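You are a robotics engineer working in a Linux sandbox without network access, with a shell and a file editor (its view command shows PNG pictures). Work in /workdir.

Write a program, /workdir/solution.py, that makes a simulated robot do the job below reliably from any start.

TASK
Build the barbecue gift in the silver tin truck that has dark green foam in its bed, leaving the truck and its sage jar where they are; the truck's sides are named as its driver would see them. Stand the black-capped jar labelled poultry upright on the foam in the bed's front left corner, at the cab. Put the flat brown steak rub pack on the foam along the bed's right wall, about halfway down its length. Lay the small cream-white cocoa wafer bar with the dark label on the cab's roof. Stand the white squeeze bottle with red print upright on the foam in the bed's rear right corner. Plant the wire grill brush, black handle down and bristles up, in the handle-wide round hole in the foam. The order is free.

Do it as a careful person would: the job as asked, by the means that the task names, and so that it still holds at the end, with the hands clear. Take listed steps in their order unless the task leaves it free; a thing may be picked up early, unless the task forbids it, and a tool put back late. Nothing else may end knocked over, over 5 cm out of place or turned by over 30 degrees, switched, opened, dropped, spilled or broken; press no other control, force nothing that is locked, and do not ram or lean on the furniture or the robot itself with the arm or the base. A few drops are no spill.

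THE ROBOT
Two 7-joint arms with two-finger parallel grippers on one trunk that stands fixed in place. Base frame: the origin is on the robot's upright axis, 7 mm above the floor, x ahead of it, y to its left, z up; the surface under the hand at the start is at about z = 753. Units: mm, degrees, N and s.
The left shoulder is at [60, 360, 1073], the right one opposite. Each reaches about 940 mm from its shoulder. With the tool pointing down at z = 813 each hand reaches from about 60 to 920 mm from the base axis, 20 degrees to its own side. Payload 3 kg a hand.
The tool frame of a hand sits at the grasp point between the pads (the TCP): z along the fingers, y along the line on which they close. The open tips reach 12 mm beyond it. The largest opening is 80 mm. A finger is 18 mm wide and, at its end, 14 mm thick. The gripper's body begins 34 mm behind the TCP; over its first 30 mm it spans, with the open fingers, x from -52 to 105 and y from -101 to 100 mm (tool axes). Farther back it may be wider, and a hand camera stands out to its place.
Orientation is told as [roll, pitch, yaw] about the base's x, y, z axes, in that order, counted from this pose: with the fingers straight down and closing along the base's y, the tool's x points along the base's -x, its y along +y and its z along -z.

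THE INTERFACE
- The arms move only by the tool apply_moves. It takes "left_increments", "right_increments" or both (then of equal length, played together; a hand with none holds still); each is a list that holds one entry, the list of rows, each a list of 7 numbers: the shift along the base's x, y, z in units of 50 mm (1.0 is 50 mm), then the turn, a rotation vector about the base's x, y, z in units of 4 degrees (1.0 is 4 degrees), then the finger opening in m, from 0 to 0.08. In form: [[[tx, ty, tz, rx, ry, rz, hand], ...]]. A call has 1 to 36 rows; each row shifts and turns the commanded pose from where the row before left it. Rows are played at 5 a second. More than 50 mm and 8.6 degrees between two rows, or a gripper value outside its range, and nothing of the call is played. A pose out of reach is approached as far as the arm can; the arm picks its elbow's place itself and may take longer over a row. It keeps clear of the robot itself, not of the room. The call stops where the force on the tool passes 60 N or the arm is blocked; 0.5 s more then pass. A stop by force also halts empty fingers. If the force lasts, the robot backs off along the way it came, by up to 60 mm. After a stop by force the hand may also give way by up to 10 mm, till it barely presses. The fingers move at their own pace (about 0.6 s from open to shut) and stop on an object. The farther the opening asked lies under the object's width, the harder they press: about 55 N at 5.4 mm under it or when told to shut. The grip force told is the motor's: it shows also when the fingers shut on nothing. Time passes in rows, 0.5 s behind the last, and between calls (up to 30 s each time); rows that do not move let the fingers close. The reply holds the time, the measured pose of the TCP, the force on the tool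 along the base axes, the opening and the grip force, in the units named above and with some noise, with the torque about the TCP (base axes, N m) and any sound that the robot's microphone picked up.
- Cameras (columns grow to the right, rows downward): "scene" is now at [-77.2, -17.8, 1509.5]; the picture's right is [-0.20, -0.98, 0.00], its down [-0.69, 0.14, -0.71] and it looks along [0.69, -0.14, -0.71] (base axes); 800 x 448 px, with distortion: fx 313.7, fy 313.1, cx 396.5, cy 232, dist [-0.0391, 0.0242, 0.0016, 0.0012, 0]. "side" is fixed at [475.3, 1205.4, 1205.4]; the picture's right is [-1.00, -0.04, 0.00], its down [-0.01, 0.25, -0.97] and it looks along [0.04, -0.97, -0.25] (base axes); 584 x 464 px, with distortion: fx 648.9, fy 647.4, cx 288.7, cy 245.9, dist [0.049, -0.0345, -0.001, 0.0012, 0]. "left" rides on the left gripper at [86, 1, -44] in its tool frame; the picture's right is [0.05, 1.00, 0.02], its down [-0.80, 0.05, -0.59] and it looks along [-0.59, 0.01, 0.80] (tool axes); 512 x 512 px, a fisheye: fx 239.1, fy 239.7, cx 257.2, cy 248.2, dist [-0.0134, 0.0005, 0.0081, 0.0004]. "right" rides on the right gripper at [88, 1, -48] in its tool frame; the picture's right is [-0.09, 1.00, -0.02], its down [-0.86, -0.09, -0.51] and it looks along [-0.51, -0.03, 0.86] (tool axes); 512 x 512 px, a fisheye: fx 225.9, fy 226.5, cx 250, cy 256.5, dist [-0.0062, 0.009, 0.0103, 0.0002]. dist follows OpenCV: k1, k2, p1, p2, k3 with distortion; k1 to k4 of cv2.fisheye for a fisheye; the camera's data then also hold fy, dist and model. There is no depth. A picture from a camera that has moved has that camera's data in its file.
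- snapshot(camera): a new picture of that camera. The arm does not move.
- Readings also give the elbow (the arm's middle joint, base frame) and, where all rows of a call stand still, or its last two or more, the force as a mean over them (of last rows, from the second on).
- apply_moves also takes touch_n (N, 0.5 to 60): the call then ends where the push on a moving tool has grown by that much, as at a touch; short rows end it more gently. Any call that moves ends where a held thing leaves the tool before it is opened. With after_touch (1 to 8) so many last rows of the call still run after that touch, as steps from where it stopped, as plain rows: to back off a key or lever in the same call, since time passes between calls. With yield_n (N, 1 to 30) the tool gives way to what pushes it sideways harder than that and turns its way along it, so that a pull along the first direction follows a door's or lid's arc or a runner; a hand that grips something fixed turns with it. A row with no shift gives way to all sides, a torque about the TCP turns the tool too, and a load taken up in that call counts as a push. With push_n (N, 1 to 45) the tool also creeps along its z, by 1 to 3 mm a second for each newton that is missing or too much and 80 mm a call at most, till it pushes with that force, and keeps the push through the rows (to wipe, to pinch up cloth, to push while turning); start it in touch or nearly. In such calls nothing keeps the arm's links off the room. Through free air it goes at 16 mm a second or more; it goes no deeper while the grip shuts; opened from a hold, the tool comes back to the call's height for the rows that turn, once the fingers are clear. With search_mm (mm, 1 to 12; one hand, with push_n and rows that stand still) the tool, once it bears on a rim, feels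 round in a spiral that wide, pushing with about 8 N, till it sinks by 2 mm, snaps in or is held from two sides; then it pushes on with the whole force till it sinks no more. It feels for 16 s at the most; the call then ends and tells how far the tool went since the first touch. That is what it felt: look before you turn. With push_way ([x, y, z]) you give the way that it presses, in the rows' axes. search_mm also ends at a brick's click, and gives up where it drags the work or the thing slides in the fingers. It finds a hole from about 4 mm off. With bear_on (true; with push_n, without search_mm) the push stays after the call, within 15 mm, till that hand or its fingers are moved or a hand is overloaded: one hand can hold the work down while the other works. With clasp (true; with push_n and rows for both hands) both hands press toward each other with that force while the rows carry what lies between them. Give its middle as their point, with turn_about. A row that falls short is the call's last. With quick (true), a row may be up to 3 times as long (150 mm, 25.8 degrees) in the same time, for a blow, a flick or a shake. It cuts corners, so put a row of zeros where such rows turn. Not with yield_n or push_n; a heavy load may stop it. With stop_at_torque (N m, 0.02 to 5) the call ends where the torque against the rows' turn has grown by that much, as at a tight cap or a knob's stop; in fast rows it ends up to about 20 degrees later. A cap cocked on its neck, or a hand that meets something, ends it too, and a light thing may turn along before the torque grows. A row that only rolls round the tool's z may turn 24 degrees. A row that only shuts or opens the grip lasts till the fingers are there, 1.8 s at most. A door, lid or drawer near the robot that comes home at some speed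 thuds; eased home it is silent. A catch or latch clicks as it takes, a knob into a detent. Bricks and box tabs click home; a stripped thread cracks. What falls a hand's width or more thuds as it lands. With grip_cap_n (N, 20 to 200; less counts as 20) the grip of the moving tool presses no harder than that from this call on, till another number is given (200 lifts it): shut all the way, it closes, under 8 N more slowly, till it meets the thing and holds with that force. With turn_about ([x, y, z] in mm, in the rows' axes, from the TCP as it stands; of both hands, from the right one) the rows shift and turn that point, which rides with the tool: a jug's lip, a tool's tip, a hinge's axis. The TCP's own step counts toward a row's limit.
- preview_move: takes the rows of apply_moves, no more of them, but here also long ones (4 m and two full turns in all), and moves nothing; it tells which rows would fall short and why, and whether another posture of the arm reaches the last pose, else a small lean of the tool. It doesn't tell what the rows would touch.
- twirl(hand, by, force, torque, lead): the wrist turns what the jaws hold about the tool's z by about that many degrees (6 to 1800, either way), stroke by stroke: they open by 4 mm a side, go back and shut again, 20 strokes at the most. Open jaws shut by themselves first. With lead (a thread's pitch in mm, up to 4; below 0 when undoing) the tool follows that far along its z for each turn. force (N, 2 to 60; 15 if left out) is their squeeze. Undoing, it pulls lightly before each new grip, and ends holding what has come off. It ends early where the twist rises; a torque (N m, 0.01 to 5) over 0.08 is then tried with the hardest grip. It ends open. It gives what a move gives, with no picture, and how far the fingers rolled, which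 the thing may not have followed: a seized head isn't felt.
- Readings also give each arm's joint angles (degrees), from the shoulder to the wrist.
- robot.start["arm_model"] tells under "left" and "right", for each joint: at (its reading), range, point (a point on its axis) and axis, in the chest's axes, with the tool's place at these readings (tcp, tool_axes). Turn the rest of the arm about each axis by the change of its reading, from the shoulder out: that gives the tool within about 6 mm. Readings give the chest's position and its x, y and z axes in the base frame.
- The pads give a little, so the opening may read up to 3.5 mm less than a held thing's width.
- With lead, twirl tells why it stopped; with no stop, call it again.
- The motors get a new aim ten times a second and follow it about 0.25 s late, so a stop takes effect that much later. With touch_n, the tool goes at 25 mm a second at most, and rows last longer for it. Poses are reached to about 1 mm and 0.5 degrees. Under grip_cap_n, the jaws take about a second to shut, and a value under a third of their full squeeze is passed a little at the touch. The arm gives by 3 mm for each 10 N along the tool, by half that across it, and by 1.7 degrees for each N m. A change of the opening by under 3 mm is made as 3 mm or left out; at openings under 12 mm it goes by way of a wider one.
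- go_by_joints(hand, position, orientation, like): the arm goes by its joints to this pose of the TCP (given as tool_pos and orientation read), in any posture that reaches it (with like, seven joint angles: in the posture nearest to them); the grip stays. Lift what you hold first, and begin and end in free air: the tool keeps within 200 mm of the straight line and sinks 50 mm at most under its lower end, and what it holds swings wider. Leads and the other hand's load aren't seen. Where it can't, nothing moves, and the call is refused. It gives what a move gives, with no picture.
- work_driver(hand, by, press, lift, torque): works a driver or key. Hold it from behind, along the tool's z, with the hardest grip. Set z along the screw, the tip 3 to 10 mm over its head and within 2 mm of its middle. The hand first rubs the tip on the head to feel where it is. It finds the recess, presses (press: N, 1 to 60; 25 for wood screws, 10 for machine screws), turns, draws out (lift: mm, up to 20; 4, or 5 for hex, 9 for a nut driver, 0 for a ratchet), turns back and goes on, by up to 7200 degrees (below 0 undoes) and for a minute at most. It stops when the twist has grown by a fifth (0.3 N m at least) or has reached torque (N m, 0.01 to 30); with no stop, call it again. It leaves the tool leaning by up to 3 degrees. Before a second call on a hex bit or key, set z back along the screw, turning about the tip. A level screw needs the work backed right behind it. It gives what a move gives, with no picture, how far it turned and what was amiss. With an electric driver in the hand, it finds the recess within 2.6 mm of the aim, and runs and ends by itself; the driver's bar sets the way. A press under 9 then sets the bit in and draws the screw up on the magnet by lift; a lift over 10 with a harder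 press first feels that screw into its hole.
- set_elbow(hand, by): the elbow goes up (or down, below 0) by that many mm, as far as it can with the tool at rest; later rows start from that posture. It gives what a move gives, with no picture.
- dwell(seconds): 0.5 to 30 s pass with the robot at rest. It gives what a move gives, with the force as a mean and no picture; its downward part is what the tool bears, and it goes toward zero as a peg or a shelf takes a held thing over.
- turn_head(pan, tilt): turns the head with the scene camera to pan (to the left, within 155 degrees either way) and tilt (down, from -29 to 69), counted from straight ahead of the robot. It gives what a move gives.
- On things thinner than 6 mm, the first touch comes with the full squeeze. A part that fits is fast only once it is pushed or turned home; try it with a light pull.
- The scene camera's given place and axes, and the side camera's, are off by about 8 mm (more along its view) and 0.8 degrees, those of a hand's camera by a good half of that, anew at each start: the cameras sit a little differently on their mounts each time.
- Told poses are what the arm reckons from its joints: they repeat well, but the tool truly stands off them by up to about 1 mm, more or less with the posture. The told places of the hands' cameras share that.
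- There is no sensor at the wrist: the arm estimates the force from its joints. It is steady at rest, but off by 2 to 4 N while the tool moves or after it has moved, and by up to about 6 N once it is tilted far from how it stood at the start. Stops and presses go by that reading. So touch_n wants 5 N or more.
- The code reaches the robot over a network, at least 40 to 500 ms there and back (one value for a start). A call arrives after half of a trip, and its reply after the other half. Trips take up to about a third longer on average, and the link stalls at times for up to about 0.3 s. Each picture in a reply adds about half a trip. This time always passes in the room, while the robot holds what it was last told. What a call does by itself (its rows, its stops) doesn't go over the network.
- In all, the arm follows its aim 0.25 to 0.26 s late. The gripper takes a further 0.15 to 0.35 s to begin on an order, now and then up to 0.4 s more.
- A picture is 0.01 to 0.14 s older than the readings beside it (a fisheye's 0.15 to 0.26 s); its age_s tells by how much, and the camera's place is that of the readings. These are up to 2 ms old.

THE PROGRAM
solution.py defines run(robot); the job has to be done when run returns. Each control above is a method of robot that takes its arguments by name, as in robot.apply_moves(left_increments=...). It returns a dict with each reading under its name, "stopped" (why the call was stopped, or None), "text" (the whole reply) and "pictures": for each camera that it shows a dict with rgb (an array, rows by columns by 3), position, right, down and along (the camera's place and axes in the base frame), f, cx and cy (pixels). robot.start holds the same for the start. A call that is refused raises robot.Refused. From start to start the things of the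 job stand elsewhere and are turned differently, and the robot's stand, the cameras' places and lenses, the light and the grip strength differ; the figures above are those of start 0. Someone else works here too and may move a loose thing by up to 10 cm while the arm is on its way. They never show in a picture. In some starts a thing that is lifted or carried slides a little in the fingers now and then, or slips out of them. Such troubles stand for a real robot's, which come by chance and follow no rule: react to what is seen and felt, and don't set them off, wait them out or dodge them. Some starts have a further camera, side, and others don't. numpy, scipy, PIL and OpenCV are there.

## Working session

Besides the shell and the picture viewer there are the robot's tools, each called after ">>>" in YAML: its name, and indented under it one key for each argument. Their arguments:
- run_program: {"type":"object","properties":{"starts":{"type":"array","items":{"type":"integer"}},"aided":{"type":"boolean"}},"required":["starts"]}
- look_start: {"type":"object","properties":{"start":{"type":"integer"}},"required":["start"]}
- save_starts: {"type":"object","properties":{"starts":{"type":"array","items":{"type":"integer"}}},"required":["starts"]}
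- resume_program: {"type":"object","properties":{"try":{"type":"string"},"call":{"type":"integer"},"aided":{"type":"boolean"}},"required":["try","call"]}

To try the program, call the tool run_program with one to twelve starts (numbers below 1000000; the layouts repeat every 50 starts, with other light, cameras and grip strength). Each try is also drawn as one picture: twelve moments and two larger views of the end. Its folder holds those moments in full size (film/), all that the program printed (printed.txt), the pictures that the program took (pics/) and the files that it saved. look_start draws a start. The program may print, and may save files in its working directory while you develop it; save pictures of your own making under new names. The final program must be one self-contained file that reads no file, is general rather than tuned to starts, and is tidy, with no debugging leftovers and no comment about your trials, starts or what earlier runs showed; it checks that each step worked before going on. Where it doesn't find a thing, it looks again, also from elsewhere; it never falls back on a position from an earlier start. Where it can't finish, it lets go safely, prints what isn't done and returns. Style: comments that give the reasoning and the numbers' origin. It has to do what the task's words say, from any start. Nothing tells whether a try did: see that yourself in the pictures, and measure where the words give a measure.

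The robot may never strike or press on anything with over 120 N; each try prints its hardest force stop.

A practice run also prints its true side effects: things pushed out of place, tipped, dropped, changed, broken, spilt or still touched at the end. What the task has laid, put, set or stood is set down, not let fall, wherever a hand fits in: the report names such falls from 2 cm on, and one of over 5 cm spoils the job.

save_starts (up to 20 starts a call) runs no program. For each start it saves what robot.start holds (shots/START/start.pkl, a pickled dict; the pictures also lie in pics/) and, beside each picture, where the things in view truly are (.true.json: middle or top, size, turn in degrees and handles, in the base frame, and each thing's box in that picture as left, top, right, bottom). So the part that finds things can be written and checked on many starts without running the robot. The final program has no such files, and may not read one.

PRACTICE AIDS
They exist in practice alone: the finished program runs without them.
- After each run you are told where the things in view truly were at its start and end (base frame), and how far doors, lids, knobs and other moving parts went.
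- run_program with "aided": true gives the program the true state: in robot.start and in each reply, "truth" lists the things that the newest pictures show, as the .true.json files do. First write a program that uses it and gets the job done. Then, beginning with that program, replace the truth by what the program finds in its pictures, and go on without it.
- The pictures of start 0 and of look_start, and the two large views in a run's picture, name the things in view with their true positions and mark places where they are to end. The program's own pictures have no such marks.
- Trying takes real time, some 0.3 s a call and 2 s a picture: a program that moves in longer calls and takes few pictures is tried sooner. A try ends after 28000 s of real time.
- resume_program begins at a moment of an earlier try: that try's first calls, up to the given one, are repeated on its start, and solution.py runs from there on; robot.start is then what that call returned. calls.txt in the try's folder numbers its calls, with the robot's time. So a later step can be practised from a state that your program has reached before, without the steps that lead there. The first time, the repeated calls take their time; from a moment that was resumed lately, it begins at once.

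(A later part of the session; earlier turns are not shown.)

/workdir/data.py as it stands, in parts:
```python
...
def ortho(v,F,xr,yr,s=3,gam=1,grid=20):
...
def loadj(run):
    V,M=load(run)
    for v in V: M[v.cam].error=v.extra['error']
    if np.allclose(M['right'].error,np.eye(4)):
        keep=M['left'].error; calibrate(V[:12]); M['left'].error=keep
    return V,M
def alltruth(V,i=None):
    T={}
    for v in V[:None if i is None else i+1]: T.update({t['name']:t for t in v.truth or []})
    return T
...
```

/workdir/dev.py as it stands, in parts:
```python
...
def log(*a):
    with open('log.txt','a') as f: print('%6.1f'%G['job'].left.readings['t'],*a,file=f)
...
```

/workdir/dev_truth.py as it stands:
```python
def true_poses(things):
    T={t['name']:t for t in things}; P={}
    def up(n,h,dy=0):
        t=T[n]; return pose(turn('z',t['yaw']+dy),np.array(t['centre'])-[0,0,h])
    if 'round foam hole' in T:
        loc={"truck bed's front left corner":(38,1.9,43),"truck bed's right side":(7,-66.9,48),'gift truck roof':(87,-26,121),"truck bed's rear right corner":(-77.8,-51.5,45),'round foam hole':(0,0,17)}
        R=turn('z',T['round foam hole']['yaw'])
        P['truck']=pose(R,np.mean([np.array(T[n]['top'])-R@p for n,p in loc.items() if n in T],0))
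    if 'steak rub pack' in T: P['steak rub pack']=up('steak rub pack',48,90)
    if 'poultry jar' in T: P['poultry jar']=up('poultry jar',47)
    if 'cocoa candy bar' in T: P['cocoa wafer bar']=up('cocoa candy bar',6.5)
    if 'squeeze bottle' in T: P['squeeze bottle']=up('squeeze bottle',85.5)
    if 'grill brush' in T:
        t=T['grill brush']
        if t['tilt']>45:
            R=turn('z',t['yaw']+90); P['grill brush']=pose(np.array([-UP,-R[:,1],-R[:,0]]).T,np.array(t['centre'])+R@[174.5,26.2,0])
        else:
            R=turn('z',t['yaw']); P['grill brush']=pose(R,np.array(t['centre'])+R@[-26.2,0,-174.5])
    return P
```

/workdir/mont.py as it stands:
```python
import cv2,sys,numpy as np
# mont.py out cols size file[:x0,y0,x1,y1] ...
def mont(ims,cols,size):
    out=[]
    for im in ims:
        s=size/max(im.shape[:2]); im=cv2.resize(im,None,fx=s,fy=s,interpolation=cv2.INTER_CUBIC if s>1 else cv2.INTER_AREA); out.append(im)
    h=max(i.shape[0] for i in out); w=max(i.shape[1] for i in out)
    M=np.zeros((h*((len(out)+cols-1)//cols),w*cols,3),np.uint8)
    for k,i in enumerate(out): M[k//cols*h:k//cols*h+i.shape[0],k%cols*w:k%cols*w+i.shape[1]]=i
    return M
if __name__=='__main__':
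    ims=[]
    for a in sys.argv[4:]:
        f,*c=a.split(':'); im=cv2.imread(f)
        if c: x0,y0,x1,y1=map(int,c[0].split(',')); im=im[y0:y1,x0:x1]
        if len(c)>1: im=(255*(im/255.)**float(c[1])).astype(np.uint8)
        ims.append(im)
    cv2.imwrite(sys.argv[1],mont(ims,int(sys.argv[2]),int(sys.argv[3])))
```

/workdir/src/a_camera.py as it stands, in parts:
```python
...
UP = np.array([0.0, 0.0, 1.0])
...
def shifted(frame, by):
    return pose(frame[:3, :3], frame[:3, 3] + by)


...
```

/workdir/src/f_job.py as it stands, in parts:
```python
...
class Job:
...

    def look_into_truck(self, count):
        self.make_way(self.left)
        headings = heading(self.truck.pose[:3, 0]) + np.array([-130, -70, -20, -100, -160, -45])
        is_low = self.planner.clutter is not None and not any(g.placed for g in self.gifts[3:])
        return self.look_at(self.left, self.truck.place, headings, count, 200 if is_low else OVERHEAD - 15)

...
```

>>> run_program:
  starts: [0,1,2,5,54,18]
  aided: true

```text
start 0: the program ran to its end; ended at 426 s after 239 calls; force stops 0; side effects: none; picture: runs/014_start0/film.png
truly, at the start (base frame, mm): poultry jar middle [681.0, 149.0, 800.0], turned -71.0 degrees; truck bed's front left corner top [848.0, 88.0, 796.0], turned 61.0 degrees; steak rub pack middle [596.0, -102.0, 801.0], turned -66.0 degrees; truck bed's right side top [894.0, 28.0, 801.0], turned 61.0 degrees; cocoa candy bar middle [405.0, 205.0, 759.0], turned -144.0 degrees; gift truck roof top [896.0, 118.0, 874.0], turned 61.0 degrees; squeeze bottle middle [691.0, -151.0, 838.0], turned 126.0 degrees; truck bed's rear right corner top [840.0, -39.0, 798.0], turned 61.0 degrees; grill brush middle [441.0, 19.0, 766.0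], turned -84.0 degrees; round foam hole top [832.0, 54.0, 770.0], turned 61.0 degrees; nozzle tip cap middle [691.0, -151.0, 962.0], turned 126.0 degrees; cap tether middle [672.0, -145.0, 938.0]; nozzle cap middle [691.0, -151.0, 939.0], turned 126.0 degrees; jar cap middle [681.0, 149.0, 841.0], turned -71.0 degrees; jar cap middle [686.0, -349.0, 841.0], turned -93.0 degrees; garlic jar middle [686.0, -349.0, 800.0], turned -93.0 degrees
truly, at the end (base frame, mm): poultry jar middle [849.0, 90.0, 843.0], turned -101.0 degrees; truck bed's front left corner top [849.0, 90.0, 796.0], turned 61.0 degrees; steak rub pack middle [891.0, 11.0, 849.0], turned -119.0 degrees; truck bed's right side top [895.0, 30.0, 801.0], turned 61.0 degrees; cocoa candy bar middle [900.0, 119.0, 880.0], turned 151.0 degrees; gift truck roof top [898.0, 120.0, 874.0], turned 61.0 degrees; squeeze bottle middle [843.0, -38.0, 883.0], turned 112.0 degrees; truck bed's rear right corner top [841.0, -38.0, 798.0], turned 61.0 degrees; grill brush middle [859.0, 71.0, 944.0], turned 32.0 degrees; round foam hole top [833.0, 56.0, 770.0], turned 61.0 degrees; glue gun switch middle [653.0, -679.0, 851.0], slid to 0.0 (shut 0.0, open 9.0); hot glue stick middle [669.0, -673.0, 840.0], turned 48.0 degrees; hot glue gun middle [645.0, -683.0, 806.0], turned 21.0 degrees; stick-on gift bow middle [636.0, 454.0, 763.0], turned -95.0 degrees; glue gun trigger middle [645.0, -682.0, 789.0], turned to -0.0 degrees (shut 0.0, open 26.0); box lid middle [675.0, 644.0, 844.0], turned -95.0 degrees
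truly, parts that move: glue gun switch slides from 0 (shut) to 9 (open) mm: 0 at the start, 0 to 0 on the way, 0 at the end; glue gun trigger turns from 0 (shut) to 26 (open) degrees: -0 at the start, -0 to -0 on the way, -0 at the end; gift truck front left wheel turns from 0 (shut) to 360 (open) degrees: -0 at the start, -0 to 5.7 on the way, 5.6 at the end; gift truck rear left wheel turns from 0 (shut) to 360 (open) degrees: -0 at the start, -0 to 5.7 on the way, 5.7 at the end; gift truck rear right wheel turns from 0 (shut) to 360 (open) degrees: 4.1 at the start, 4.1 to 5.6 on the way, 5.6 at the end
RES bar [0, 0, 0]/0 pack [1, 0, 0]/0 jar [0, 1, 0]/0 bottle [0, -3, 0]/2 brush [3, -3, 0]/1

start 1: the program ran to its end; ended at 670 s after 306 calls; force stops 0; side effects: sauce bottle tipped; picture: runs/014_start1/film.png
truly, at the start (base frame, mm): poultry jar middle [485.0, 264.0, 812.0], turned -166.0 degrees; truck bed's front left corner top [743.0, 28.0, 808.0], turned 67.0 degrees; steak rub pack middle [315.0, -326.0, 813.0], turned -62.0 degrees; truck bed's right side top [794.0, -27.0, 813.0], turned 67.0 degrees; cocoa candy bar middle [353.0, 146.0, 771.0], turned -75.0 degrees; gift truck roof top [788.0, 62.0, 886.0], turned 67.0 degrees; squeeze bottle middle [517.0, -230.0, 850.0], turned 154.0 degrees; truck bed's rear right corner top [746.0, -99.0, 810.0], turned 67.0 degrees; grill brush middle [338.0, -89.0, 778.0], turned -95.0 degrees; round foam hole top [730.0, -7.0, 782.0], turned 67.0 degrees; nozzle tip cap middle [517.0, -230.0, 974.0], turned 154.0 degrees; cap tether middle [497.0, -234.0, 950.0]; jar cap middle [485.0, 264.0, 853.0], turned -166.0 degrees; nozzle cap middle [517.0, -230.0, 951.0], turned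 154.0 degrees; nougat multipack middle [667.0, 223.0, 773.0], turned -3.0 degrees; stick-on gift bow middle [454.0, 416.0, 775.0], turned -69.0 degrees
truly, at the end (base frame, mm): poultry jar middle [742.0, 25.0, 855.0], turned -161.0 degrees; truck bed's front left corner top [743.0, 25.0, 808.0], turned 67.0 degrees; steak rub pack middle [794.0, -48.0, 861.0], turned 65.0 degrees; truck bed's right side top [794.0, -30.0, 813.0], turned 67.0 degrees; cocoa candy bar middle [789.0, 60.0, 892.0], turned 157.0 degrees; gift truck roof top [787.0, 60.0, 886.0], turned 67.0 degrees; squeeze bottle middle [631.0, -247.0, 790.0], turned 75.0 degrees; truck bed's rear right corner top [747.0, -102.0, 810.0], turned 67.0 degrees; grill brush middle [753.0, 8.0, 956.0], turned 37.0 degrees; round foam hole top [730.0, -10.0, 782.0], turned 67.0 degrees; box lid middle [573.0, 567.0, 859.0], turned -85.0 degrees; glue gun switch middle [621.0, -754.0, 863.0], slid to 0.0 (shut 0.0, open 9.0); hot glue stick middle [637.0, -747.0, 852.0], turned 53.0 degrees; hot glue gun middle [614.0, -758.0, 818.0], turned 27.0 degrees; gift box middle [573.0, 567.0, 812.0], turned -85.0 degrees; glue gun trigger middle [614.0, -758.0, 801.0], turned to -0.0 degrees (shut 0.0, open 26.0)
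truly, parts that move: glue gun switch slides from 0 (shut) to 9 (open) mm: 0 at the start, 0 to 0 on the way, 0 at the end; glue gun trigger turns from 0 (shut) to 26 (open) degrees: -0 at the start, -0 to -0 on the way, -0 at the end; gift truck front left wheel turns from 0 (shut) to 360 (open) degrees: -0 at the start, -5.6 to 0.3 on the way, -5.6 at the end; gift truck rear left wheel turns from 0 (shut) to 360 (open) degrees: -0 at the start, -5.6 to 0.3 on the way, -5.6 at the end; gift truck rear right wheel turns from 0 (shut) to 360 (open) degrees: 0.3 at the start, -5.6 to 0.3 on the way, -5.6 at the end
Setback: the cocoa wafer bar slipped out of the fingers
Setback: the squeeze bottle isn't where it was
Setback: no grip reaches it
Setback: no grip reaches it
Setback: no grip reaches it
Setback: no grip reaches it
Setback: no grip reaches it
Setback: no grip reaches it
Setback: the grill brush slipped out of the fingers
Not done: the squeeze bottle is not in the truck.
RES bar [0, 1, 0]/0 pack [2, -2, 0]/0 jar [0, 1, 0]/0 bottle [-179, 50, -106]/91 brush [3, -1, 0]/2

start 2: the program ran to its end; ended at 967 s after 603 calls; force stops 0; side effects: shred was pushed out of place; picture: runs/014_start2/film.png
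truly, at the start (base frame, mm): poultry jar middle [519.0, 117.0, 802.0], turned -99.0 degrees; truck bed's front left corner top [781.0, 61.0, 798.0], turned 65.0 degrees; steak rub pack middle [424.0, -191.0, 803.0], turned -99.0 degrees; truck bed's right side top [830.0, 4.0, 803.0], turned 65.0 degrees; cocoa candy bar middle [573.0, 54.0, 762.0], turned 168.0 degrees; gift truck roof top [827.0, 94.0, 876.0], turned 65.0 degrees; squeeze bottle middle [597.0, -108.0, 841.0], turned 75.0 degrees; truck bed's rear right corner top [781.0, -66.0, 800.0], turned 65.0 degrees; grill brush middle [378.0, -52.0, 768.0], turned -94.0 degrees; round foam hole top [767.0, 26.0, 772.0], turned 65.0 degrees; nozzle tip cap middle [597.0, -108.0, 965.0], turned 75.0 degrees; cap tether middle [590.0, -89.0, 940.0]; nozzle cap middle [597.0, -108.0, 941.0], turned 75.0 degrees; jar cap middle [519.0, 117.0, 844.0], turned -99.0 degrees; jar cap middle [730.0, -49.0, 892.0], turned -117.0 degrees; nougat multipack middle [716.0, 257.0, 764.0], turned -4.0 degrees
truly, at the end (base frame, mm): poultry jar middle [783.0, 64.0, 845.0], turned -138.0 degrees; truck bed's front left corner top [782.0, 63.0, 798.0], turned 65.0 degrees; steak rub pack middle [830.0, -13.0, 851.0], turned -115.0 degrees; truck bed's right side top [832.0, 6.0, 803.0], turned 65.0 degrees; cocoa candy bar middle [831.0, 99.0, 883.0], turned -25.0 degrees; gift truck roof top [828.0, 96.0, 876.0], turned 65.0 degrees; squeeze bottle middle [783.0, -63.0, 886.0], turned 67.0 degrees; truck bed's rear right corner top [782.0, -64.0, 800.0], turned 65.0 degrees; grill brush middle [792.0, 46.0, 946.0], turned 36.0 degrees; round foam hole top [768.0, 28.0, 772.0], turned 65.0 degrees; box lid middle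 [592.0, 569.0, 851.0], turned -107.0 degrees; glue gun switch middle [637.0, -718.0, 854.0], slid to 0.0 (shut 0.0, open 9.0); hot glue stick middle [653.0, -710.0, 842.0], turned 52.0 degrees; stick-on gift bow middle [508.0, 428.0, 766.0], turned -153.0 degrees; gift box middle [592.0, 569.0, 803.0], turned -107.0 degrees; hot glue gun middle [629.0, -721.0, 809.0], turned 25.0 degrees
truly, parts that move: glue gun switch slides from 0 (shut) to 9 (open) mm: 0 at the start, 0 to 0 on the way, 0 at the end; glue gun trigger turns from 0 (shut) to 26 (open) degrees: -0 at the start, -0 to -0 on the way, -0 at the end; gift truck front left wheel turns from 0 (shut) to 360 (open) degrees: -0 at the start, -5.7 to -0 on the way, -5.7 at the end; gift truck rear left wheel turns from 0 (shut) to 360 (open) degrees: -0 at the start, -5.7 to 5.7 on the way, 5.7 at the end; gift truck rear right wheel turns from 0 (shut) to 360 (open) degrees: -5.6 at the start, -5.6 to -5.6 on the way, -5.6 at the end
Setback: it didn't come to stand
Setback: it didn't come to stand
Setback: it didn't come to stand
Setback: it didn't come to stand
Setback: the grill brush slipped out of the fingers
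Setback: the grill brush isn't where it was
RES bar [3, 1, 0]/0 pack [1, -2, 0]/0 jar [2, 0, 0]/0 bottle [2, -1, 0]/2 brush [4, -2, 0]/1

start 5: the program ran to its end; ended at 554 s after 293 calls; force stops 0; side effects: none; picture: runs/014_start5/film.png
truly, at the start (base frame, mm): poultry jar middle [558.0, 222.0, 805.0], turned -44.0 degrees; truck bed's front left corner top [806.0, 106.0, 801.0], turned 67.0 degrees; steak rub pack middle [335.0, -406.0, 806.0], turned -1.0 degrees; truck bed's right side top [857.0, 51.0, 806.0], turned 67.0 degrees; cocoa candy bar middle [547.0, 365.0, 764.0], turned 145.0 degrees; gift truck roof top [850.0, 141.0, 879.0], turned 67.0 degrees; squeeze bottle middle [575.0, -211.0, 843.0], turned -126.0 degrees; truck bed's rear right corner top [810.0, -21.0, 803.0], turned 67.0 degrees; grill brush middle [401.0, -13.0, 770.0], turned -102.0 degrees; round foam hole top [793.0, 71.0, 775.0], turned 67.0 degrees; nozzle tip cap middle [575.0, -211.0, 967.0], turned -126.0 degrees; cap tether middle [575.0, -231.0, 942.0]; nozzle cap middle [575.0, -211.0, 943.0], turned -126.0 degrees; jar cap middle [558.0, 222.0, 846.0], turned -44.0 degrees; jar cap middle [687.0, -344.0, 846.0], turned -105.0 degrees; paper shred tuft middle [582.0, -326.0, 768.0]
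truly, at the end (base frame, mm): poultry jar middle [807.0, 107.0, 848.0], turned -112.0 degrees; truck bed's front left corner top [807.0, 108.0, 801.0], turned 67.0 degrees; steak rub pack middle [858.0, 32.0, 854.0], turned 67.0 degrees; truck bed's right side top [859.0, 52.0, 806.0], turned 67.0 degrees; cocoa candy bar middle [856.0, 142.0, 885.0], turned -22.0 degrees; gift truck roof top [851.0, 143.0, 879.0], turned 67.0 degrees; squeeze bottle middle [813.0, -20.0, 888.0], turned -102.0 degrees; truck bed's rear right corner top [812.0, -20.0, 803.0], turned 67.0 degrees; grill brush middle [818.0, 90.0, 949.0], turned 37.0 degrees; box lid middle [583.0, 616.0, 848.0], turned -112.0 degrees; stick-on gift bow middle [519.0, 502.0, 768.0], turned -115.0 degrees; glue gun switch middle [692.0, -677.0, 856.0], slid to 0.0 (shut 0.0, open 9.0); gift box middle [583.0, 616.0, 803.0], turned -112.0 degrees; hot glue stick middle [707.0, -670.0, 845.0], turned 54.0 degrees; hot glue gun middle [684.0, -681.0, 811.0], turned 27.0 degrees; glue gun trigger middle [684.0, -681.0, 794.0], turned to -0.0 degrees (shut 0.0, open 26.0)
truly, parts that move: glue gun switch slides from 0 (shut) to 9 (open) mm: 0 at the start, 0 to 0 on the way, 0 at the end; gift truck front left wheel turns from 0 (shut) to 360 (open) degrees: -0 at the start, -0 to 5.6 on the way, 5.6 at the end; glue gun trigger turns from 0 (shut) to 26 (open) degrees: -0 at the start, -0 to -0 on the way, -0 at the end; gift truck rear left wheel turns from 0 (shut) to 360 (open) degrees: -0 at the start, -0 to 5.6 on the way, 5.6 at the end; gift truck front right wheel turns from 0 (shut) to 360 (open) degrees: -0 at the start, -0 to 5.6 on the way, 5.6 at the end; gift truck rear right wheel turns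 from 0 (shut) to 360 (open) degrees: 5.6 at the start, 5.6 to 5.7 on the way, 5.6 at the end
Setback: the cocoa wafer bar isn't where it was
Setback: the grill brush slipped out of the fingers
RES bar [0, -2, 0]/0 pack [0, -2, 0]/0 jar [0, 0, 0]/0 bottle [0, -2, 0]/2 brush [3, -2, 0]/1

start 54: the program ran to its end; ended at 511 s after 277 calls; force stops 0; side effects: none; picture: runs/014_start54/film.png
truly, at the start (base frame, mm): poultry jar middle [512.0, 308.0, 808.0], turned -109.0 degrees; truck bed's front left corner top [762.0, 68.0, 804.0], turned 67.0 degrees; steak rub pack middle [442.0, -285.0, 809.0], turned -146.0 degrees; truck bed's right side top [813.0, 13.0, 809.0], turned 67.0 degrees; cocoa candy bar middle [346.0, 211.0, 767.0], turned -39.0 degrees; gift truck roof top [807.0, 102.0, 882.0], turned 67.0 degrees; squeeze bottle middle [515.0, -204.0, 846.0], turned 158.0 degrees; truck bed's rear right corner top [766.0, -59.0, 806.0], turned 67.0 degrees; grill brush middle [363.0, -92.0, 773.0], turned -76.0 degrees; round foam hole top [749.0, 33.0, 778.0], turned 67.0 degrees; nozzle tip cap middle [515.0, -204.0, 970.0], turned 158.0 degrees; jar cap middle [512.0, 308.0, 849.0], turned -109.0 degrees; nozzle cap middle [515.0, -204.0, 946.0], turned 158.0 degrees; cap tether middle [495.0, -209.0, 945.0]; jar cap middle [661.0, -376.0, 849.0], turned -162.0 degrees; jar cap middle [661.0, -449.0, 849.0], turned -110.0 degrees
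truly, at the end (base frame, mm): poultry jar middle [763.0, 68.0, 851.0], turned -103.0 degrees; truck bed's front left corner top [764.0, 69.0, 804.0], turned 67.0 degrees; steak rub pack middle [812.0, -6.0, 857.0], turned -113.0 degrees; truck bed's right side top [815.0, 14.0, 809.0], turned 67.0 degrees; cocoa candy bar middle [809.0, 101.0, 888.0], turned 157.0 degrees; gift truck roof top [808.0, 104.0, 882.0], turned 67.0 degrees; squeeze bottle middle [769.0, -60.0, 891.0], turned -165.0 degrees; truck bed's rear right corner top [768.0, -59.0, 806.0], turned 67.0 degrees; grill brush middle [775.0, 51.0, 952.0], turned 37.0 degrees; box lid middle [537.0, 593.0, 852.0], turned -86.0 degrees; glue gun switch middle [642.0, -715.0, 859.0], slid to 0.0 (shut 0.0, open 9.0); hot glue stick middle [658.0, -707.0, 848.0], turned 53.0 degrees; gift box middle [537.0, 593.0, 806.0], turned -86.0 degrees; hot glue gun middle [634.0, -719.0, 814.0], turned 27.0 degrees; stick-on gift bow middle [586.0, 445.0, 771.0], turned -104.0 degrees; glue gun trigger middle [635.0, -718.0, 797.0], turned to -0.0 degrees (shut 0.0, open 26.0)
truly, parts that move: glue gun switch slides from 0 (shut) to 9 (open) mm: 0 at the start, 0 to 0 on the way, 0 at the end; glue gun trigger turns from 0 (shut) to 26 (open) degrees: -0 at the start, -0 to -0 on the way, -0 at the end; gift truck front left wheel turns from 0 (shut) to 360 (open) degrees: 0 at the start, 0 to 5.7 on the way, 5.4 at the end; gift truck rear left wheel turns from 0 (shut) to 360 (open) degrees: 0 at the start, 0 to 5.7 on the way, 5.7 at the end; gift truck front right wheel turns from 0 (shut) to 360 (open) degrees: 0 at the start, 0 to 5.6 on the way, 5.6 at the end; gift truck rear right wheel turns from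 0 (shut) to 360 (open) degrees: 5.6 at the start, 5.6 to 5.6 on the way, 5.6 at the end
RES bar [-3, 0, 0]/0 pack [0, 0, 0]/0 jar [-1, 0, 0]/0 bottle [-1, -2, 0]/2 brush [3, -3, 0]/1

start 18: the program ran to its end; ended at 561 s after 273 calls; force stops 0; side effects: none; picture: runs/014_start18/film.png
truly, at the start (base frame, mm): poultry jar middle [498.0, 85.0, 804.0], turned -97.0 degrees; truck bed's front left corner top [770.0, -3.0, 800.0], turned 64.0 degrees; steak rub pack middle [578.0, -261.0, 805.0], turned -78.0 degrees; truck bed's right side top [819.0, -61.0, 805.0], turned 64.0 degrees; cocoa candy bar middle [541.0, 11.0, 763.0], turned -72.0 degrees; gift truck roof top [817.0, 29.0, 878.0], turned 64.0 degrees; squeeze bottle middle [588.0, -169.0, 842.0], turned 145.0 degrees; truck bed's rear right corner top [767.0, -130.0, 802.0], turned 64.0 degrees; grill brush middle [363.0, -97.0, 770.0], turned -90.0 degrees; round foam hole top [755.0, -38.0, 774.0], turned 64.0 degrees; nozzle tip cap middle [588.0, -169.0, 966.0], turned 145.0 degrees; cap tether middle [568.0, -169.0, 942.0]; nozzle cap middle [588.0, -169.0, 942.0], turned 145.0 degrees; jar cap middle [644.0, -443.0, 845.0], turned -79.0 degrees; garlic jar middle [644.0, -443.0, 804.0], turned -79.0 degrees; jar cap middle [498.0, 85.0, 845.0], turned -97.0 degrees
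truly, at the end (base frame, mm): poultry jar middle [771.0, -1.0, 847.0], turned -121.0 degrees; truck bed's front left corner top [771.0, -1.0, 800.0], turned 64.0 degrees; steak rub pack middle [814.0, -78.0, 853.0], turned -116.0 degrees; truck bed's right side top [820.0, -59.0, 805.0], turned 64.0 degrees; cocoa candy bar middle [820.0, 30.0, 884.0], turned 154.0 degrees; gift truck roof top [818.0, 31.0, 878.0], turned 64.0 degrees; squeeze bottle middle [768.0, -131.0, 887.0], turned 134.0 degrees; truck bed's rear right corner top [769.0, -129.0, 802.0], turned 64.0 degrees; grill brush middle [781.0, -19.0, 948.0], turned 34.0 degrees; round foam hole top [756.0, -36.0, 774.0], turned 64.0 degrees; box lid middle [610.0, 514.0, 847.0], turned -43.0 degrees; glue gun switch middle [609.0, -778.0, 855.0], slid to 0.0 (shut 0.0, open 9.0); hot glue stick middle [626.0, -772.0, 844.0], turned 50.0 degrees; hot glue gun middle [602.0, -782.0, 810.0], turned 24.0 degrees; hot glue stick middle [619.0, -683.0, 814.0], turned -133.0 degrees; gift box middle [610.0, 514.0, 802.0], turned -43.0 degrees
truly, parts that move: glue gun switch slides from 0 (shut) to 9 (open) mm: 0 at the start, 0 to 0 on the way, 0 at the end; glue gun trigger turns from 0 (shut) to 26 (open) degrees: -0 at the start, -0 to -0 on the way, -0 at the end; gift truck rear left wheel turns from 0 (shut) to 360 (open) degrees: -0 at the start, -0 to 5.6 on the way, 5.6 at the end; gift truck front left wheel turns from 0 (shut) to 360 (open) degrees: -0 at the start, -0 to 5.6 on the way, 5.6 at the end; gift truck front right wheel turns from 0 (shut) to 360 (open) degrees: -0 at the start, -0 to 5.6 on the way, 5.6 at the end; gift truck rear right wheel turns from 0 (shut) to 360 (open) degrees: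 5.6 at the start, 5.6 to 5.6 on the way, 5.6 at the end
RES bar [-1, 0, 0]/0 pack [0, 2, 0]/0 jar [0, 0, 0]/0 bottle [-2, -1, 0]/2 brush [3, -2, 0]/2
```

```bash
cd /workdir && cat > lg.sh <<'EOF'
# lg.sh run_start from to [grep]
awk -v a=$2 -v b=$3 '$1>=a && $1<=b' runs/$1/log.txt | sed -E 's/\[[ 0-9-]+\] F/F/; s/  +/ /g; s/\[ /[/g; s/stopped in row ([0-9]+).*hand\)?:?/STOP\1/' | grep -E "${4:-.}" | cut -c1-170
EOF
sh lg.sh 014_start1 0 700 'DELIVER|SETBACK|TRUE MOVE|sightings squ|follow squ' | uniq | head -50
```

```text
 0.0 DELIVER cocoa wafer bar
 100.0 sightings squeeze bottle 12 [(0.67, [63.0, 474.0, 845.0]), (0.66, [517.0, -230.0, 845.0]), (0.57, [103.0, 437.0, 845.0]), (0.55, [99.0, 513.0, 845.0]), (0.52, [141
 169.9 SETBACK the cocoa wafer bar slipped out of the fingers
 177.1 DELIVER cocoa wafer bar
 220.2 TRUE MOVE cocoa candy bar [2. 0. 0.] tilt 0
 244.3 TRUE MOVE cocoa candy bar [-2. 1. -1.] tilt 0
 265.7 DELIVER steak rub pack
 294.5 TRUE MOVE squeeze bottle [8. -3. 2.] tilt 6
 297.0 TRUE MOVE squeeze bottle [106. -14. -62.] tilt 91
 313.3 TRUE MOVE cocoa candy bar [-1. -3. 0.] tilt 0
 320.2 TRUE MOVE tin gift truck [-2. -3. 0.] tilt 0
 336.4 DELIVER poultry jar
 397.5 DELIVER squeeze bottle
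 413.0 SETBACK the squeeze bottle isn't where it was
 413.0 DELIVER squeeze bottle
 424.1 sightings squeeze bottle 2 [(0.48, [-101.0, 578.0, 791.0]), (0.44, [-51.0, 472.0, 791.0]), (0.43, [-17.0, 578.0, 791.0]), (0.33, [144.0, 558.0, 791.0])]
 496.6 sightings squeeze bottle 7 [(0.61, [1099.0, 651.0, 845.0]), (0.54, [628.0, -246.0, 791.0]), (0.47, [177.0, -308.0, 791.0]), (0.47, [193.0, 591.0, 791.0]), (0.45, [
 496.6 SETBACK no grip reaches it
 496.6 DELIVER squeeze bottle
 496.6 SETBACK no grip reaches it
 496.6 DELIVER squeeze bottle
 496.6 SETBACK no grip reaches it
 496.6 DELIVER squeeze bottle
 496.6 SETBACK no grip reaches it
 496.6 DELIVER squeeze bottle
 496.6 SETBACK no grip reaches it
 496.6 DELIVER squeeze bottle
 496.6 SETBACK no grip reaches it
 496.6 DELIVER grill brush
 553.9 SETBACK the grill brush slipped out of the fingers
 561.1 DELIVER grill brush
 643.1 TRUE MOVE grill brush [2. 3. 0.] tilt 2
```

```bash
cd /workdir && for s in 0 1 2 5 54 18; do sh lg.sh 014_start$s 0 1000 'HOLD|INSPECT|LABEL'| tr '\n' ';'; echo; done; sh lg.sh 014_start2 360 470 'inhand|HOLD|TRUE|SETB' | head -44
```

```text
 119.5 LABEL 0.12 [685. 152. 802.]; 182.1 INSPECT err [-0.5 1.5 -1.3] yaw 0.4 [1]; 245.4 INSPECT err [-0.7 1.7 -1.3] yaw -0.4 [1, 1]; 301.5 INSPECT err [-0.1 1.8 -1.3] yaw -0.3 [1, 1, 1]; 353.5 INSPECT err [-0.1 1.8 -1.3] yaw -0.6 [1, 1, 1, 1]; 383.3 HOLD grill brush e 1.00 foot [-2.5 -0.6 -0. ] rot [-0.2 0.2 -0. ] tilt 0.2 true 1; 420.7 INSPECT err [-0.5 1.1 -1.3] yaw 0.3 [1, 1, 1, 1, 1];
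 140.2 LABEL 0.10 [485. 265. 815.]; 265.7 INSPECT err [-0.2 -0.4 -0.2] yaw -0.3 [1]; 336.4 INSPECT err [-0.6 0.1 -0.2] yaw 0.1 [1, 1]; 397.5 INSPECT err [0.1 0.2 -0.2] yaw 0.0 [1, 1, 1]; 620.2 HOLD grill brush e 0.94 foot [-3. -2.2 0. ] rot [-0.4 0.3 -0.1] tilt 0.7 true 1; 666.1 INSPECT err [-0.7 0.2 -0.2] yaw 0.1 [1, 1, 1, 1];
 122.4 LABEL 0.09 [523. 117. 806.]; 183.5 INSPECT err [-0.5 -0.2 0.6] yaw 0.2 [1]; 246.0 INSPECT err [-0.6 -0.1 0.6] yaw 0.3 [1, 1]; 299.1 INSPECT err [-0.3 -0. 0.6] yaw 0.5 [1, 1, 1]; 352.7 INSPECT err [-0.5 -0.2 0.6] yaw 0.2 [1, 1, 1, 1]; 382.4 HOLD grill brush e 0.96 foot [-3.4 -1.6 -0. ] rot [-0.3 0.6 -0. ] tilt 1.1 true 1; 472.0 INSPECT err [-0.2 -0.2 0.6] yaw 0.4 [1, 1, 1, 1]; 501.5 HOLD grill brush e 0.96 foot [-3.5 -2. 0. ] rot [-0.5 0.6 -0. ] tilt 0.9 true 1; 593.9 INSPECT err [-0.3 -0.2 0.6] yaw 0.5 [1, 1, 1, 1]; 623.2 HOLD grill brush e 0.95 foot [-3.2 -1.4 -0. ] rot [-0.3 0.6 -0. ] tilt 0.7 true 1; 707.6 INSPECT err [-0.3 -0.2 0.6] yaw 0.5 [1, 1, 1, 1]; 736.9 HOLD grill brush e 0.97 foot [21.7 -0.7 2.2] rot [0. -8.4 -0.1] tilt 8.4 true 1; 816.0 INSPECT err [-0.3 1.1 0.6] yaw 0.4 [1, 1, 1, 1]; 922.3 HOLD grill brush e 0.92 foot [-3.6 -0.9 -0. ] rot [-0.3 0.5 -0. ] tilt 0.8 true 1; 963.3 INSPECT err [-0.7 0.1 0.6] yaw 0.3 [1, 1, 1, 1, 1];
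 131.5 LABEL 0.08 [557. 222. 807.]; 228.6 INSPECT err [-0.4 -0.2 -0.9] yaw 0.4 [1]; 298.5 INSPECT err [-0.6 -0.2 -0.9] yaw 0.6 [1, 1]; 361.7 INSPECT err [-0.1 0.4 -0.9] yaw 0.5 [1, 1, 1]; 421.5 INSPECT err [-0.1 -0.3 -0.9] yaw 0.3 [1, 1, 1, 1]; 504.6 HOLD grill brush e 0.95 foot [-2.8 -1.4 0. ] rot [-0.3 0.2 -0. ] tilt 0.5 true 1; 548.7 INSPECT err [-0.6 0.1 -0.9] yaw 0.4 [1, 1, 1, 1, 1];
 126.5 LABEL 0.09 [515. 307. 811.]; 190.3 INSPECT err [-1. -0.2 -0.3] yaw -0.1 [1]; 313.4 INSPECT err [-0.4 -0.2 -0.3] yaw -0.2 [1, 1]; 372.4 INSPECT err [-0.9 0.5 -0.3] yaw -0.3 [1, 1, 1]; 427.9 INSPECT err [-0.6 0.7 -0.3] yaw 0.3 [1, 1, 1, 1]; 464.1 HOLD grill brush e 0.99 foot [-3.3 -1.3 -0. ] rot [-0.1 0.5 -0.1] tilt 0.5 true 1; 506.6 INSPECT err [-0.5 0.4 -0.3] yaw 0.0 [1, 1, 1, 1, 1];
 140.2 LABEL 0.11 [500. 86. 805.]; 273.7 INSPECT err [-1.8 0.2 -1.6] yaw 0.1 [1]; 346.7 INSPECT err [-2.1 0.5 -1.6] yaw 0.0 [1, 1]; 410.9 INSPECT err [-1.7 0.4 -1.6] yaw 0.3 [1, 1, 1]; 477.1 INSPECT err [-1.8 0.3 -1.6] yaw 0.1 [1, 1, 1, 1]; 513.1 HOLD grill brush e 0.98 foot [-3.6 -1.8 0. ] rot [-0.4 0.3 -0. ] tilt 0.6 true 1; 556.0 INSPECT err [-1.7 0.7 -1.6] yaw 0.0 [1, 1, 1, 1, 1];
 374.0 . l slide [404.2 -26.5 818. ] F [0.6 -0.6 -0.4] o 25.0 32.8 inhand [23.3 -26.5 -2.9] tilt 91
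 376.0 . l swing [466.4 -30.6 855. ] F [-0.8 -1. -0.8] o 25.0 33.2 inhand [23.6 -26.2 -2.5] tilt 79
 377.6 . l swing [528.8 -35.6 891.1] F [1.3 0.3 -0.9] o 25.0 33.4 inhand [23.3 -26.2 -2.5] tilt 57
 379.4 . l swing [591.2 -40. 928.5] F [2. -0.7 -2.5] o 25.0 32.9 inhand [23.6 -27.1 -2.5] tilt 30
 381.4 . l swing [633.9 32.9 965.2] F [0.6 -4. -4.5] o 25.0 33.3 inhand [23. -26.6 -3. ] tilt 1
 382.4 HOLD grill brush e 0.96 foot [-3.4 -1.6 -0. ] rot [-0.3 0.6 -0. ] tilt 1.1 true 1
 385.4 . l swing [764.2 25.6 1047.1] F [1.1 -3.1 -3.2] o 25.0 33.0 inhand [22.8 -26.8 -3. ] tilt 0
 390.4 . l feel [763.7 25.4 969.5] F [1.8 -3.9 -2.1] o 25.0 32.9 inhand [23.9 -26.1 -1.4] tilt 0
 391.2 . l slide [764.5 25.6 970.3] F [1.6 -4. -2.5] o 25.0 32.8 inhand [24. -26.4 -1.1] tilt 1
 392.0 . l slide [764.4 25.2 969.6] F [1.6 -4. -2.1] o 25.0 33.0 inhand [23.8 -26.5 -1.4] tilt 0
 392.8 . l slide [763.2 25.3 969.9] F [1.6 -4.1 -1.8] o 25.0 33.8 inhand [23.6 -26.6 -1.1] tilt 0
 393.6 . l slide [764.4 25.5 969.8] F [1.7 -4.2 -2.2] o 25.0 33.4 inhand [23.7 -26.3 -1.1] tilt 0
 398.0 . l slide [764.4 25.6 969.2] F [1.5 -4.4 -3.5] o 25.0 32.7 inhand [24.2 -26.3 -1.2] tilt 1
 399.0 . l slide [766.4 21.9 970.3] F [1. -3.4 -2.5] o 25.0 32.8 inhand [23.9 -26.8 -1.4] tilt 1
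 399.8 . l slide [765.3 22. 969.2] F [0.9 -3.8 -2.4] o 25.0 32.8 inhand [24.1 -26.7 -1.7] tilt 1
 400.6 . l slide [766.3 21.9 970. ] F [0.7 -3.6 -2.8] o 25.0 33.1 inhand [23.3 -26.7 -1.5] tilt 1
 404.9 . l slide [765.7 21.4 969.4] F [1.9 -3.8 -2.8] o 25.0 33.4 inhand [24. -26.1 -1.5] tilt 1
 405.6 . l slide [762.6 21.9 969.7] F [2.1 -4.2 -2.4] o 25.0 33.2 inhand [23.8 -25.9 -1. ] tilt 1
 406.4 . l slide [762.4 21.7 969.6] F [2.1 -4.2 -2.4] o 25.0 32.9 inhand [23.6 -26.9 -1.5] tilt 1
 407.2 . l slide [761.6 22. 969.7] F [2.1 -3.8 -2.4] o 25.0 32.8 inhand [23.8 -25.9 -0.9] tilt 1
 408.0 . l slide [761.6 22. 969.7] F [2.1 -3.8 -2.4] o 25.0 33.6 inhand [23.9 -25.9 -0.9] tilt 1
 412.4 . l slide [762. 22.4 969.4] F [1.8 -4. -3.4] o 25.0 33.0 inhand [24.1 -26.7 -1.2] tilt 1
 413.2 . l slide [759.7 25.4 969.5] F [1.8 -4. -3.7] o 25.0 33.0 inhand [23.8 -26.2 -1.2] tilt 1
 417.5 . l slide [759.6 25. 969.6] F [2.4 -3.4 -4.2] o 25.0 32.9 inhand [23.6 -26.6 -1.3] tilt 1
 418.6 . l slide [761.9 28.5 969.1] F [1.8 -3.8 -4. ] o 25.0 33.7 inhand [23.5 -26.7 -0.8] tilt 1
 422.9 . l slide [762.5 28.9 969.7] F [1.4 -4.5 -3.9] o 25.0 32.8 inhand [23.9 -26. -1. ] tilt 1
 423.7 . l slide [765.4 29.1 969.3] F [0.4 -4.5 -3.3] o 25.0 33.0 inhand [24.1 -26.1 -0.7] tilt 1
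 424.6 . l slide [766.6 29.2 970.5] F [0.4 -4.9 -3.4] o 25.0 32.7 inhand [23.9 -25.9 -0.6] tilt 1
 425.3 . l slide [765.5 28.1 969. ] F [1.1 -4.7 -2.9] o 25.0 33.0 inhand [23.5 -26.4 -1.3] tilt 1
 426.1 . l slide [766.4 29.2 970.2] F [1. -4.3 -3.4] o 25.0 32.8 inhand [23.5 -25.9 -0.5] tilt 1
 430.3 . l slide [766.4 29.3 969.7] F [1.5 -3.9 -2.6] o 25.0 32.9 inhand [23.8 -26.4 -1.4] tilt 1
 431.3 . l slide [768. 24.8 969.3] F [1.7 -3.6 -2.9] o 25.0 32.1 inhand [24. -25.8 -1.3] tilt 1
 432.1 . l slide [768. 24.8 969.5] F [1.7 -3.6 -2.8] o 25.0 33.0 inhand [23.8 -25.8 -1.2] tilt 1
 432.8 . l slide [768.1 25.9 970.4] F [1.7 -3.6 -2.7] o 25.0 33.5 inhand [23.9 -25.6 -1.2] tilt 1
 433.6 . l slide [767.7 25.8 969.2] F [1.6 -3.8 -2.8] o 25.0 32.4 inhand [24.4 -25.8 -1. ] tilt 1
 437.9 . l slide [768.2 24.9 969.5] F [1.8 -4.2 -3.2] o 25.0 32.7 inhand [24. -26.7 -1.4] tilt 1
 439.9 . l slide [763.5 26.4 1046.4] F [2. -4.3 -3.2] o 25.0 33.0 inhand [23.9 -26.4 -1.4] tilt 1
 441.8 . l swing [673.9 13.3 989.8] F [2.1 -1.9 -3.1] o 25.0 32.9 inhand [23.2 -26.2 -1.1] tilt 34
 443.5 . l swing [584.8 -0.2 931.9] F [1.2 -0.5 -2.6] o 25.0 33.0 inhand [23.6 -26. -1.3] tilt 62
 445.1 . l swing [494.6 -13.7 874.4] F [1.1 -0.8 -2.9] o 25.0 33.2 inhand [24.4 -26.3 0.9] tilt 84
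 446.7 . l swing [405.7 -26.8 817.1] F [0.1 -2.7 -1.4] o 25.0 33.5 inhand [23.8 -26.1 0.1] tilt 93
 448.5 . l feel [405.1 -28.3 788.9] F [-0.6 -2.3 -1. ] o 25.0 32.9 inhand [24.4 -26.6 0.8] tilt 93
 449.3 . l slide [404.6 -27.3 788. ] F [-0.8 -2.2 -1.7] o 25.0 33.1 inhand [23.8 -26.4 0.1] tilt 93
 450.1 . l slide [406. -27.2 787.5] F [-0.4 -2.1 -1.8] o 25.0 32.9 inhand [24.3 -26.6 0.4] tilt 93
```

```bash
cd /workdir && sed -i 's/ ([0-9]+).\*hand\\)?:?/ ([0-9]+).{0,16}/' lg.sh && sh lg.sh 014_start2 390 1000 'feel.*STOP' | awk 'NR<10 || NR>33'; for s in 0 1 5 54 18; do sh lg.sh 014_start$s 0 1000 'feel' | tail -2; done; sh lg.sh 014_start2 725 750 'inhand|HOLD|look'
```

```text
 397.0 . l feel [764.2 25.3 953.2] F [1.1 -4.8 -3.5] o 25.0 32.9 STOP14 [23.2 -26.6 -1.1] tilt 1
 403.9 . l feel [766.7 21.4 954.6] F [2.1 -3.9 -0.9] o 25.0 33.2 STOP14 [23.8 -26.1 -1.4] tilt 1
 411.4 . l feel [762.1 22.1 954.8] F [2.1 -3.6 -1.9] o 25.0 32.6 STOP14 [23.6 -26.8 -1.3] tilt 1
 416.5 . l feel [759.8 24.7 954.6] F [1.9 -3.5 -3. ] o 25.0 32.7 STOP14 [23.7 -26. -0.9] tilt 1
 422.0 . l feel [762.5 28.6 954.5] F [1.1 -3.5 -2.5] o 25.0 32.8 STOP14 [24. -26.1 -1.2] tilt 1
 429.3 . l feel [766.7 28.2 954.6] F [1.7 -3.2 -1.1] o 25.0 33.1 STOP13 [23.8 -26.2 -1.6] tilt 1
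 436.9 . l feel [768.1 25.6 954.9] F [1.1 -3.9 -2.3] o 25.0 32.6 STOP14 [23.8 -26.4 -0.7] tilt 1
 454.8 . l feel [405.1 -27.6 773.9] F [-0.3 -1.7 0.1] o 25.0 33.3 STOP13 [23.9 -26.2 -0.8] tilt 90
 516.2 . l feel [764.8 25.2 952.3] F [2.6 -3.9 -2.2] o 25.0 32.4 STOP14 [24.4 -26.5 -3.9] tilt 0
 391.2 . l feel [833. 58.1 964.9] F [2.6 5.5 -6.3] o 24.9 55.5 inhand [26.9 -26.2 -4.8] tilt 1
 399.6 . l feel [832.8 57.7 917.5] F [3.3 3.5 -6.3] o 24.9 54.6 STOP35 [26.2 -26.5 -4.8] tilt 1
 629.6 . l feel [728.9 -8.5 979. ] F [-1.6 1.5 1.9] o 25.0 54.2 inhand [23.8 -26.7 -3.7] tilt 1
 641.3 . l feel [728.5 -8.5 932.4] F [-4. 1.4 -0.2] o 25.0 53.7 STOP33 [23.3 -26.3 -3.8] tilt 0
 513.6 . l feel [793.6 71.5 968.7] F [1.5 0.3 -0.7] o 25.1 30.6 inhand [26.5 -26.8 -6.1] tilt 0
 525.3 . l feel [793.4 72.3 922.1] F [2.2 0.6 0.3] o 25.1 29.4 STOP35 [26.1 -27.1 -6.1] tilt 1
 472.7 . l feel [748.7 34.7 974.3] F [-0.2 0.4 -0.8] o 25.3 29.2 inhand [25.4 -26.8 -3.6] tilt 0
 483.9 . l feel [748.5 34.9 926.9] F [0.3 0.2 -0.4] o 25.3 29.1 STOP35 [24.9 -26.9 -3.5] tilt 0
 522.6 . l feel [755.3 -33.6 967.7] F [2.3 -3.9 2. ] o 24.8 49.9 inhand [27.1 -26.3 -4.1] tilt 0
 531.5 . l feel [755.6 -33.8 921.5] F [1.7 -5.5 2.2] o 24.8 49.8 STOP35 [26.4 -26. -4.4] tilt 0
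 728.4 . l slide [404.2 -26.4 817.9] F [0.4 -1.6 -1.2] o 25.0 33.0 inhand [24.6 -26.5 -2.4] tilt 91
 730.4 . l swing [466.1 -33.3 854.7] F [0.6 -2.1 -1.9] o 25.0 33.1 inhand [24.9 -26.9 -2.9] tilt 79
 732.1 . l swing [527.4 -39.8 891.3] F [1. -0.1 -2. ] o 25.0 32.7 inhand [24.1 -27. -2.7] tilt 57
 733.9 . l swing [589.9 -45.8 928.2] F [1.2 -1. -3.9] o 25.0 32.7 inhand [24.7 -26.5 -3.2] tilt 29
 735.8 . l swing [634. 25.2 964.6] F [1.1 -3.6 -2.4] o 25.0 33.0 inhand [24.9 -27.1 -2.4] tilt 1
 736.9 look 53 look_past_load grill brush
 736.9 HOLD grill brush e 0.97 foot [21.7 -0.7 2.2] rot [0. -8.4 -0.1] tilt 8.4 true 1
 739.6 . l swing [665.5 85.3 985.4] F [1.9 -4.4 -3. ] o 25.0 33.4 inhand [24.6 -26.7 -2.4] tilt 3
 740.6 . l swing [698.2 66.3 1005.1] F [-0.3 -2. -3.4] o 25.0 32.9 inhand [24.3 -26.3 -2.4] tilt 5
 741.6 . l swing [731. 47.1 1025.4] F [0.3 -3.5 -3.5] o 25.0 32.9 inhand [23.8 -26.6 -3.1] tilt 7
 742.7 . l swing [763.6 26.6 1046.4] F [1.4 -4. -1.9] o 25.0 33.3 inhand [23.7 -26.9 -2.9] tilt 9
 743.8 look 54 look_past_load grill brush
 747.7 . l feel [763.6 26.9 969. ] F [1.8 -4.1 -2.3] o 25.0 33.1 inhand [24.1 -26.9 -2.6] tilt 9
 748.5 . l slide [763.6 27.4 968.8] F [2. -4. -2.5] o 25.0 32.7 inhand [24.4 -26.6 -2.4] tilt 9
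 749.3 . l slide [762.8 27.1 968.5] F [1.6 -3.6 -2.3] o 25.0 32.9 inhand [24.5 -26.6 -3.2] tilt 9
```

```bash
cd /workdir && sh lg.sh 014_start2 910 950 'feel|HOLD|swing' | tail -8; sh lg.sh 014_start2 280 480 'look' | tr '\n' ';'; cat > t22.py <<'EOF'
from data import *
V,M=loadj('014_start2'); ims=[]
idx=[i for i,v in enumerate(V) if v.tag.startswith('look_into')]
for i in [idx[1],idx[6],idx[7],idx[8],idx[9],idx[10],idx[11],idx[12]]:
    v=V[i]; P=true_poses(list(alltruth(V,i).values()))
    im=ortho(v,shifted(P['truck'],48*UP),(-50,70),(-50,70),4,0.45,0); cv2.putText(im,str(i),(5,25),0,1,(0,255,0),2); ims.append(im)
for i in [i for i,v in enumerate(V) if v.tag=='look_past_load grill brush'][:2]+[53,54]:
    ims.append((255*(V[i].rgb[250:510,130:390,::-1]/255.)**0.5).astype(np.uint8))
cv2.imwrite('v/a.png',mont(ims,4,400))
EOF
python3 t22.py
```

```text
 919.4 . l swing [594.7 9.7 947.4] F [0.3 -1.5 -3.8] o 25.0 33.1 inhand [24.9 -25.9 -3. ] tilt 23
 921.2 . l swing [634.5 33.1 965.3] F [2.1 -5.3 -2.4] o 25.0 33.1 inhand [24.7 -26.1 -3.6] tilt 1
 922.3 HOLD grill brush e 0.92 foot [-3.6 -0.9 -0. ] rot [-0.3 0.5 -0. ] tilt 0.8 true 1
 925.0 . l swing [767.7 30.3 1044.3] F [1.5 -3.3 -4.9] o 25.0 33.2 inhand [24.8 -25.8 -3.2] tilt 0
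 930.0 . l feel [767.3 30.4 968.3] F [1.7 -4.1 -3. ] o 25.0 32.4 inhand [24.7 -26.6 -3.4] tilt 0
 940.5 . l feel [767.2 30.6 921.5] F [2. -4.2 -1.5] o 25.0 33.0 STOP34 [25.5 -26.6 -3.5] tilt 0
 945.5 . l swing [731.4 83.2 975.6] F [1.5 -1.2 -3.2] o 40.0 0.0 
 947.1 . l swing [743.5 117.5 1020.6] F [0.9 -1.6 -2.8] o 40.0 0.0 
 291.8 look 26 look_into_truck poultry jar; 299.1 look 27 look_into_truck poultry jar; 309.5 look 28 pick_up squeeze bottle; 312.6 look 29 pick_up squeeze bottle; 326.6 look 30 look_past_load squeeze bottle; 343.9 look 31 look_into_truck squeeze bottle; 352.7 look 32 look_into_truck squeeze bottle; 362.4 look 33 pick_up grill brush; 365.6 look 34 pick_up grill brush; 382.4 look 35 look_past_load grill brush; 386.4 look 36 look_past_load grill brush; 463.4 look 37 look_into_truck grill brush; 472.0 look 38 look_into_truck grill brush;
```

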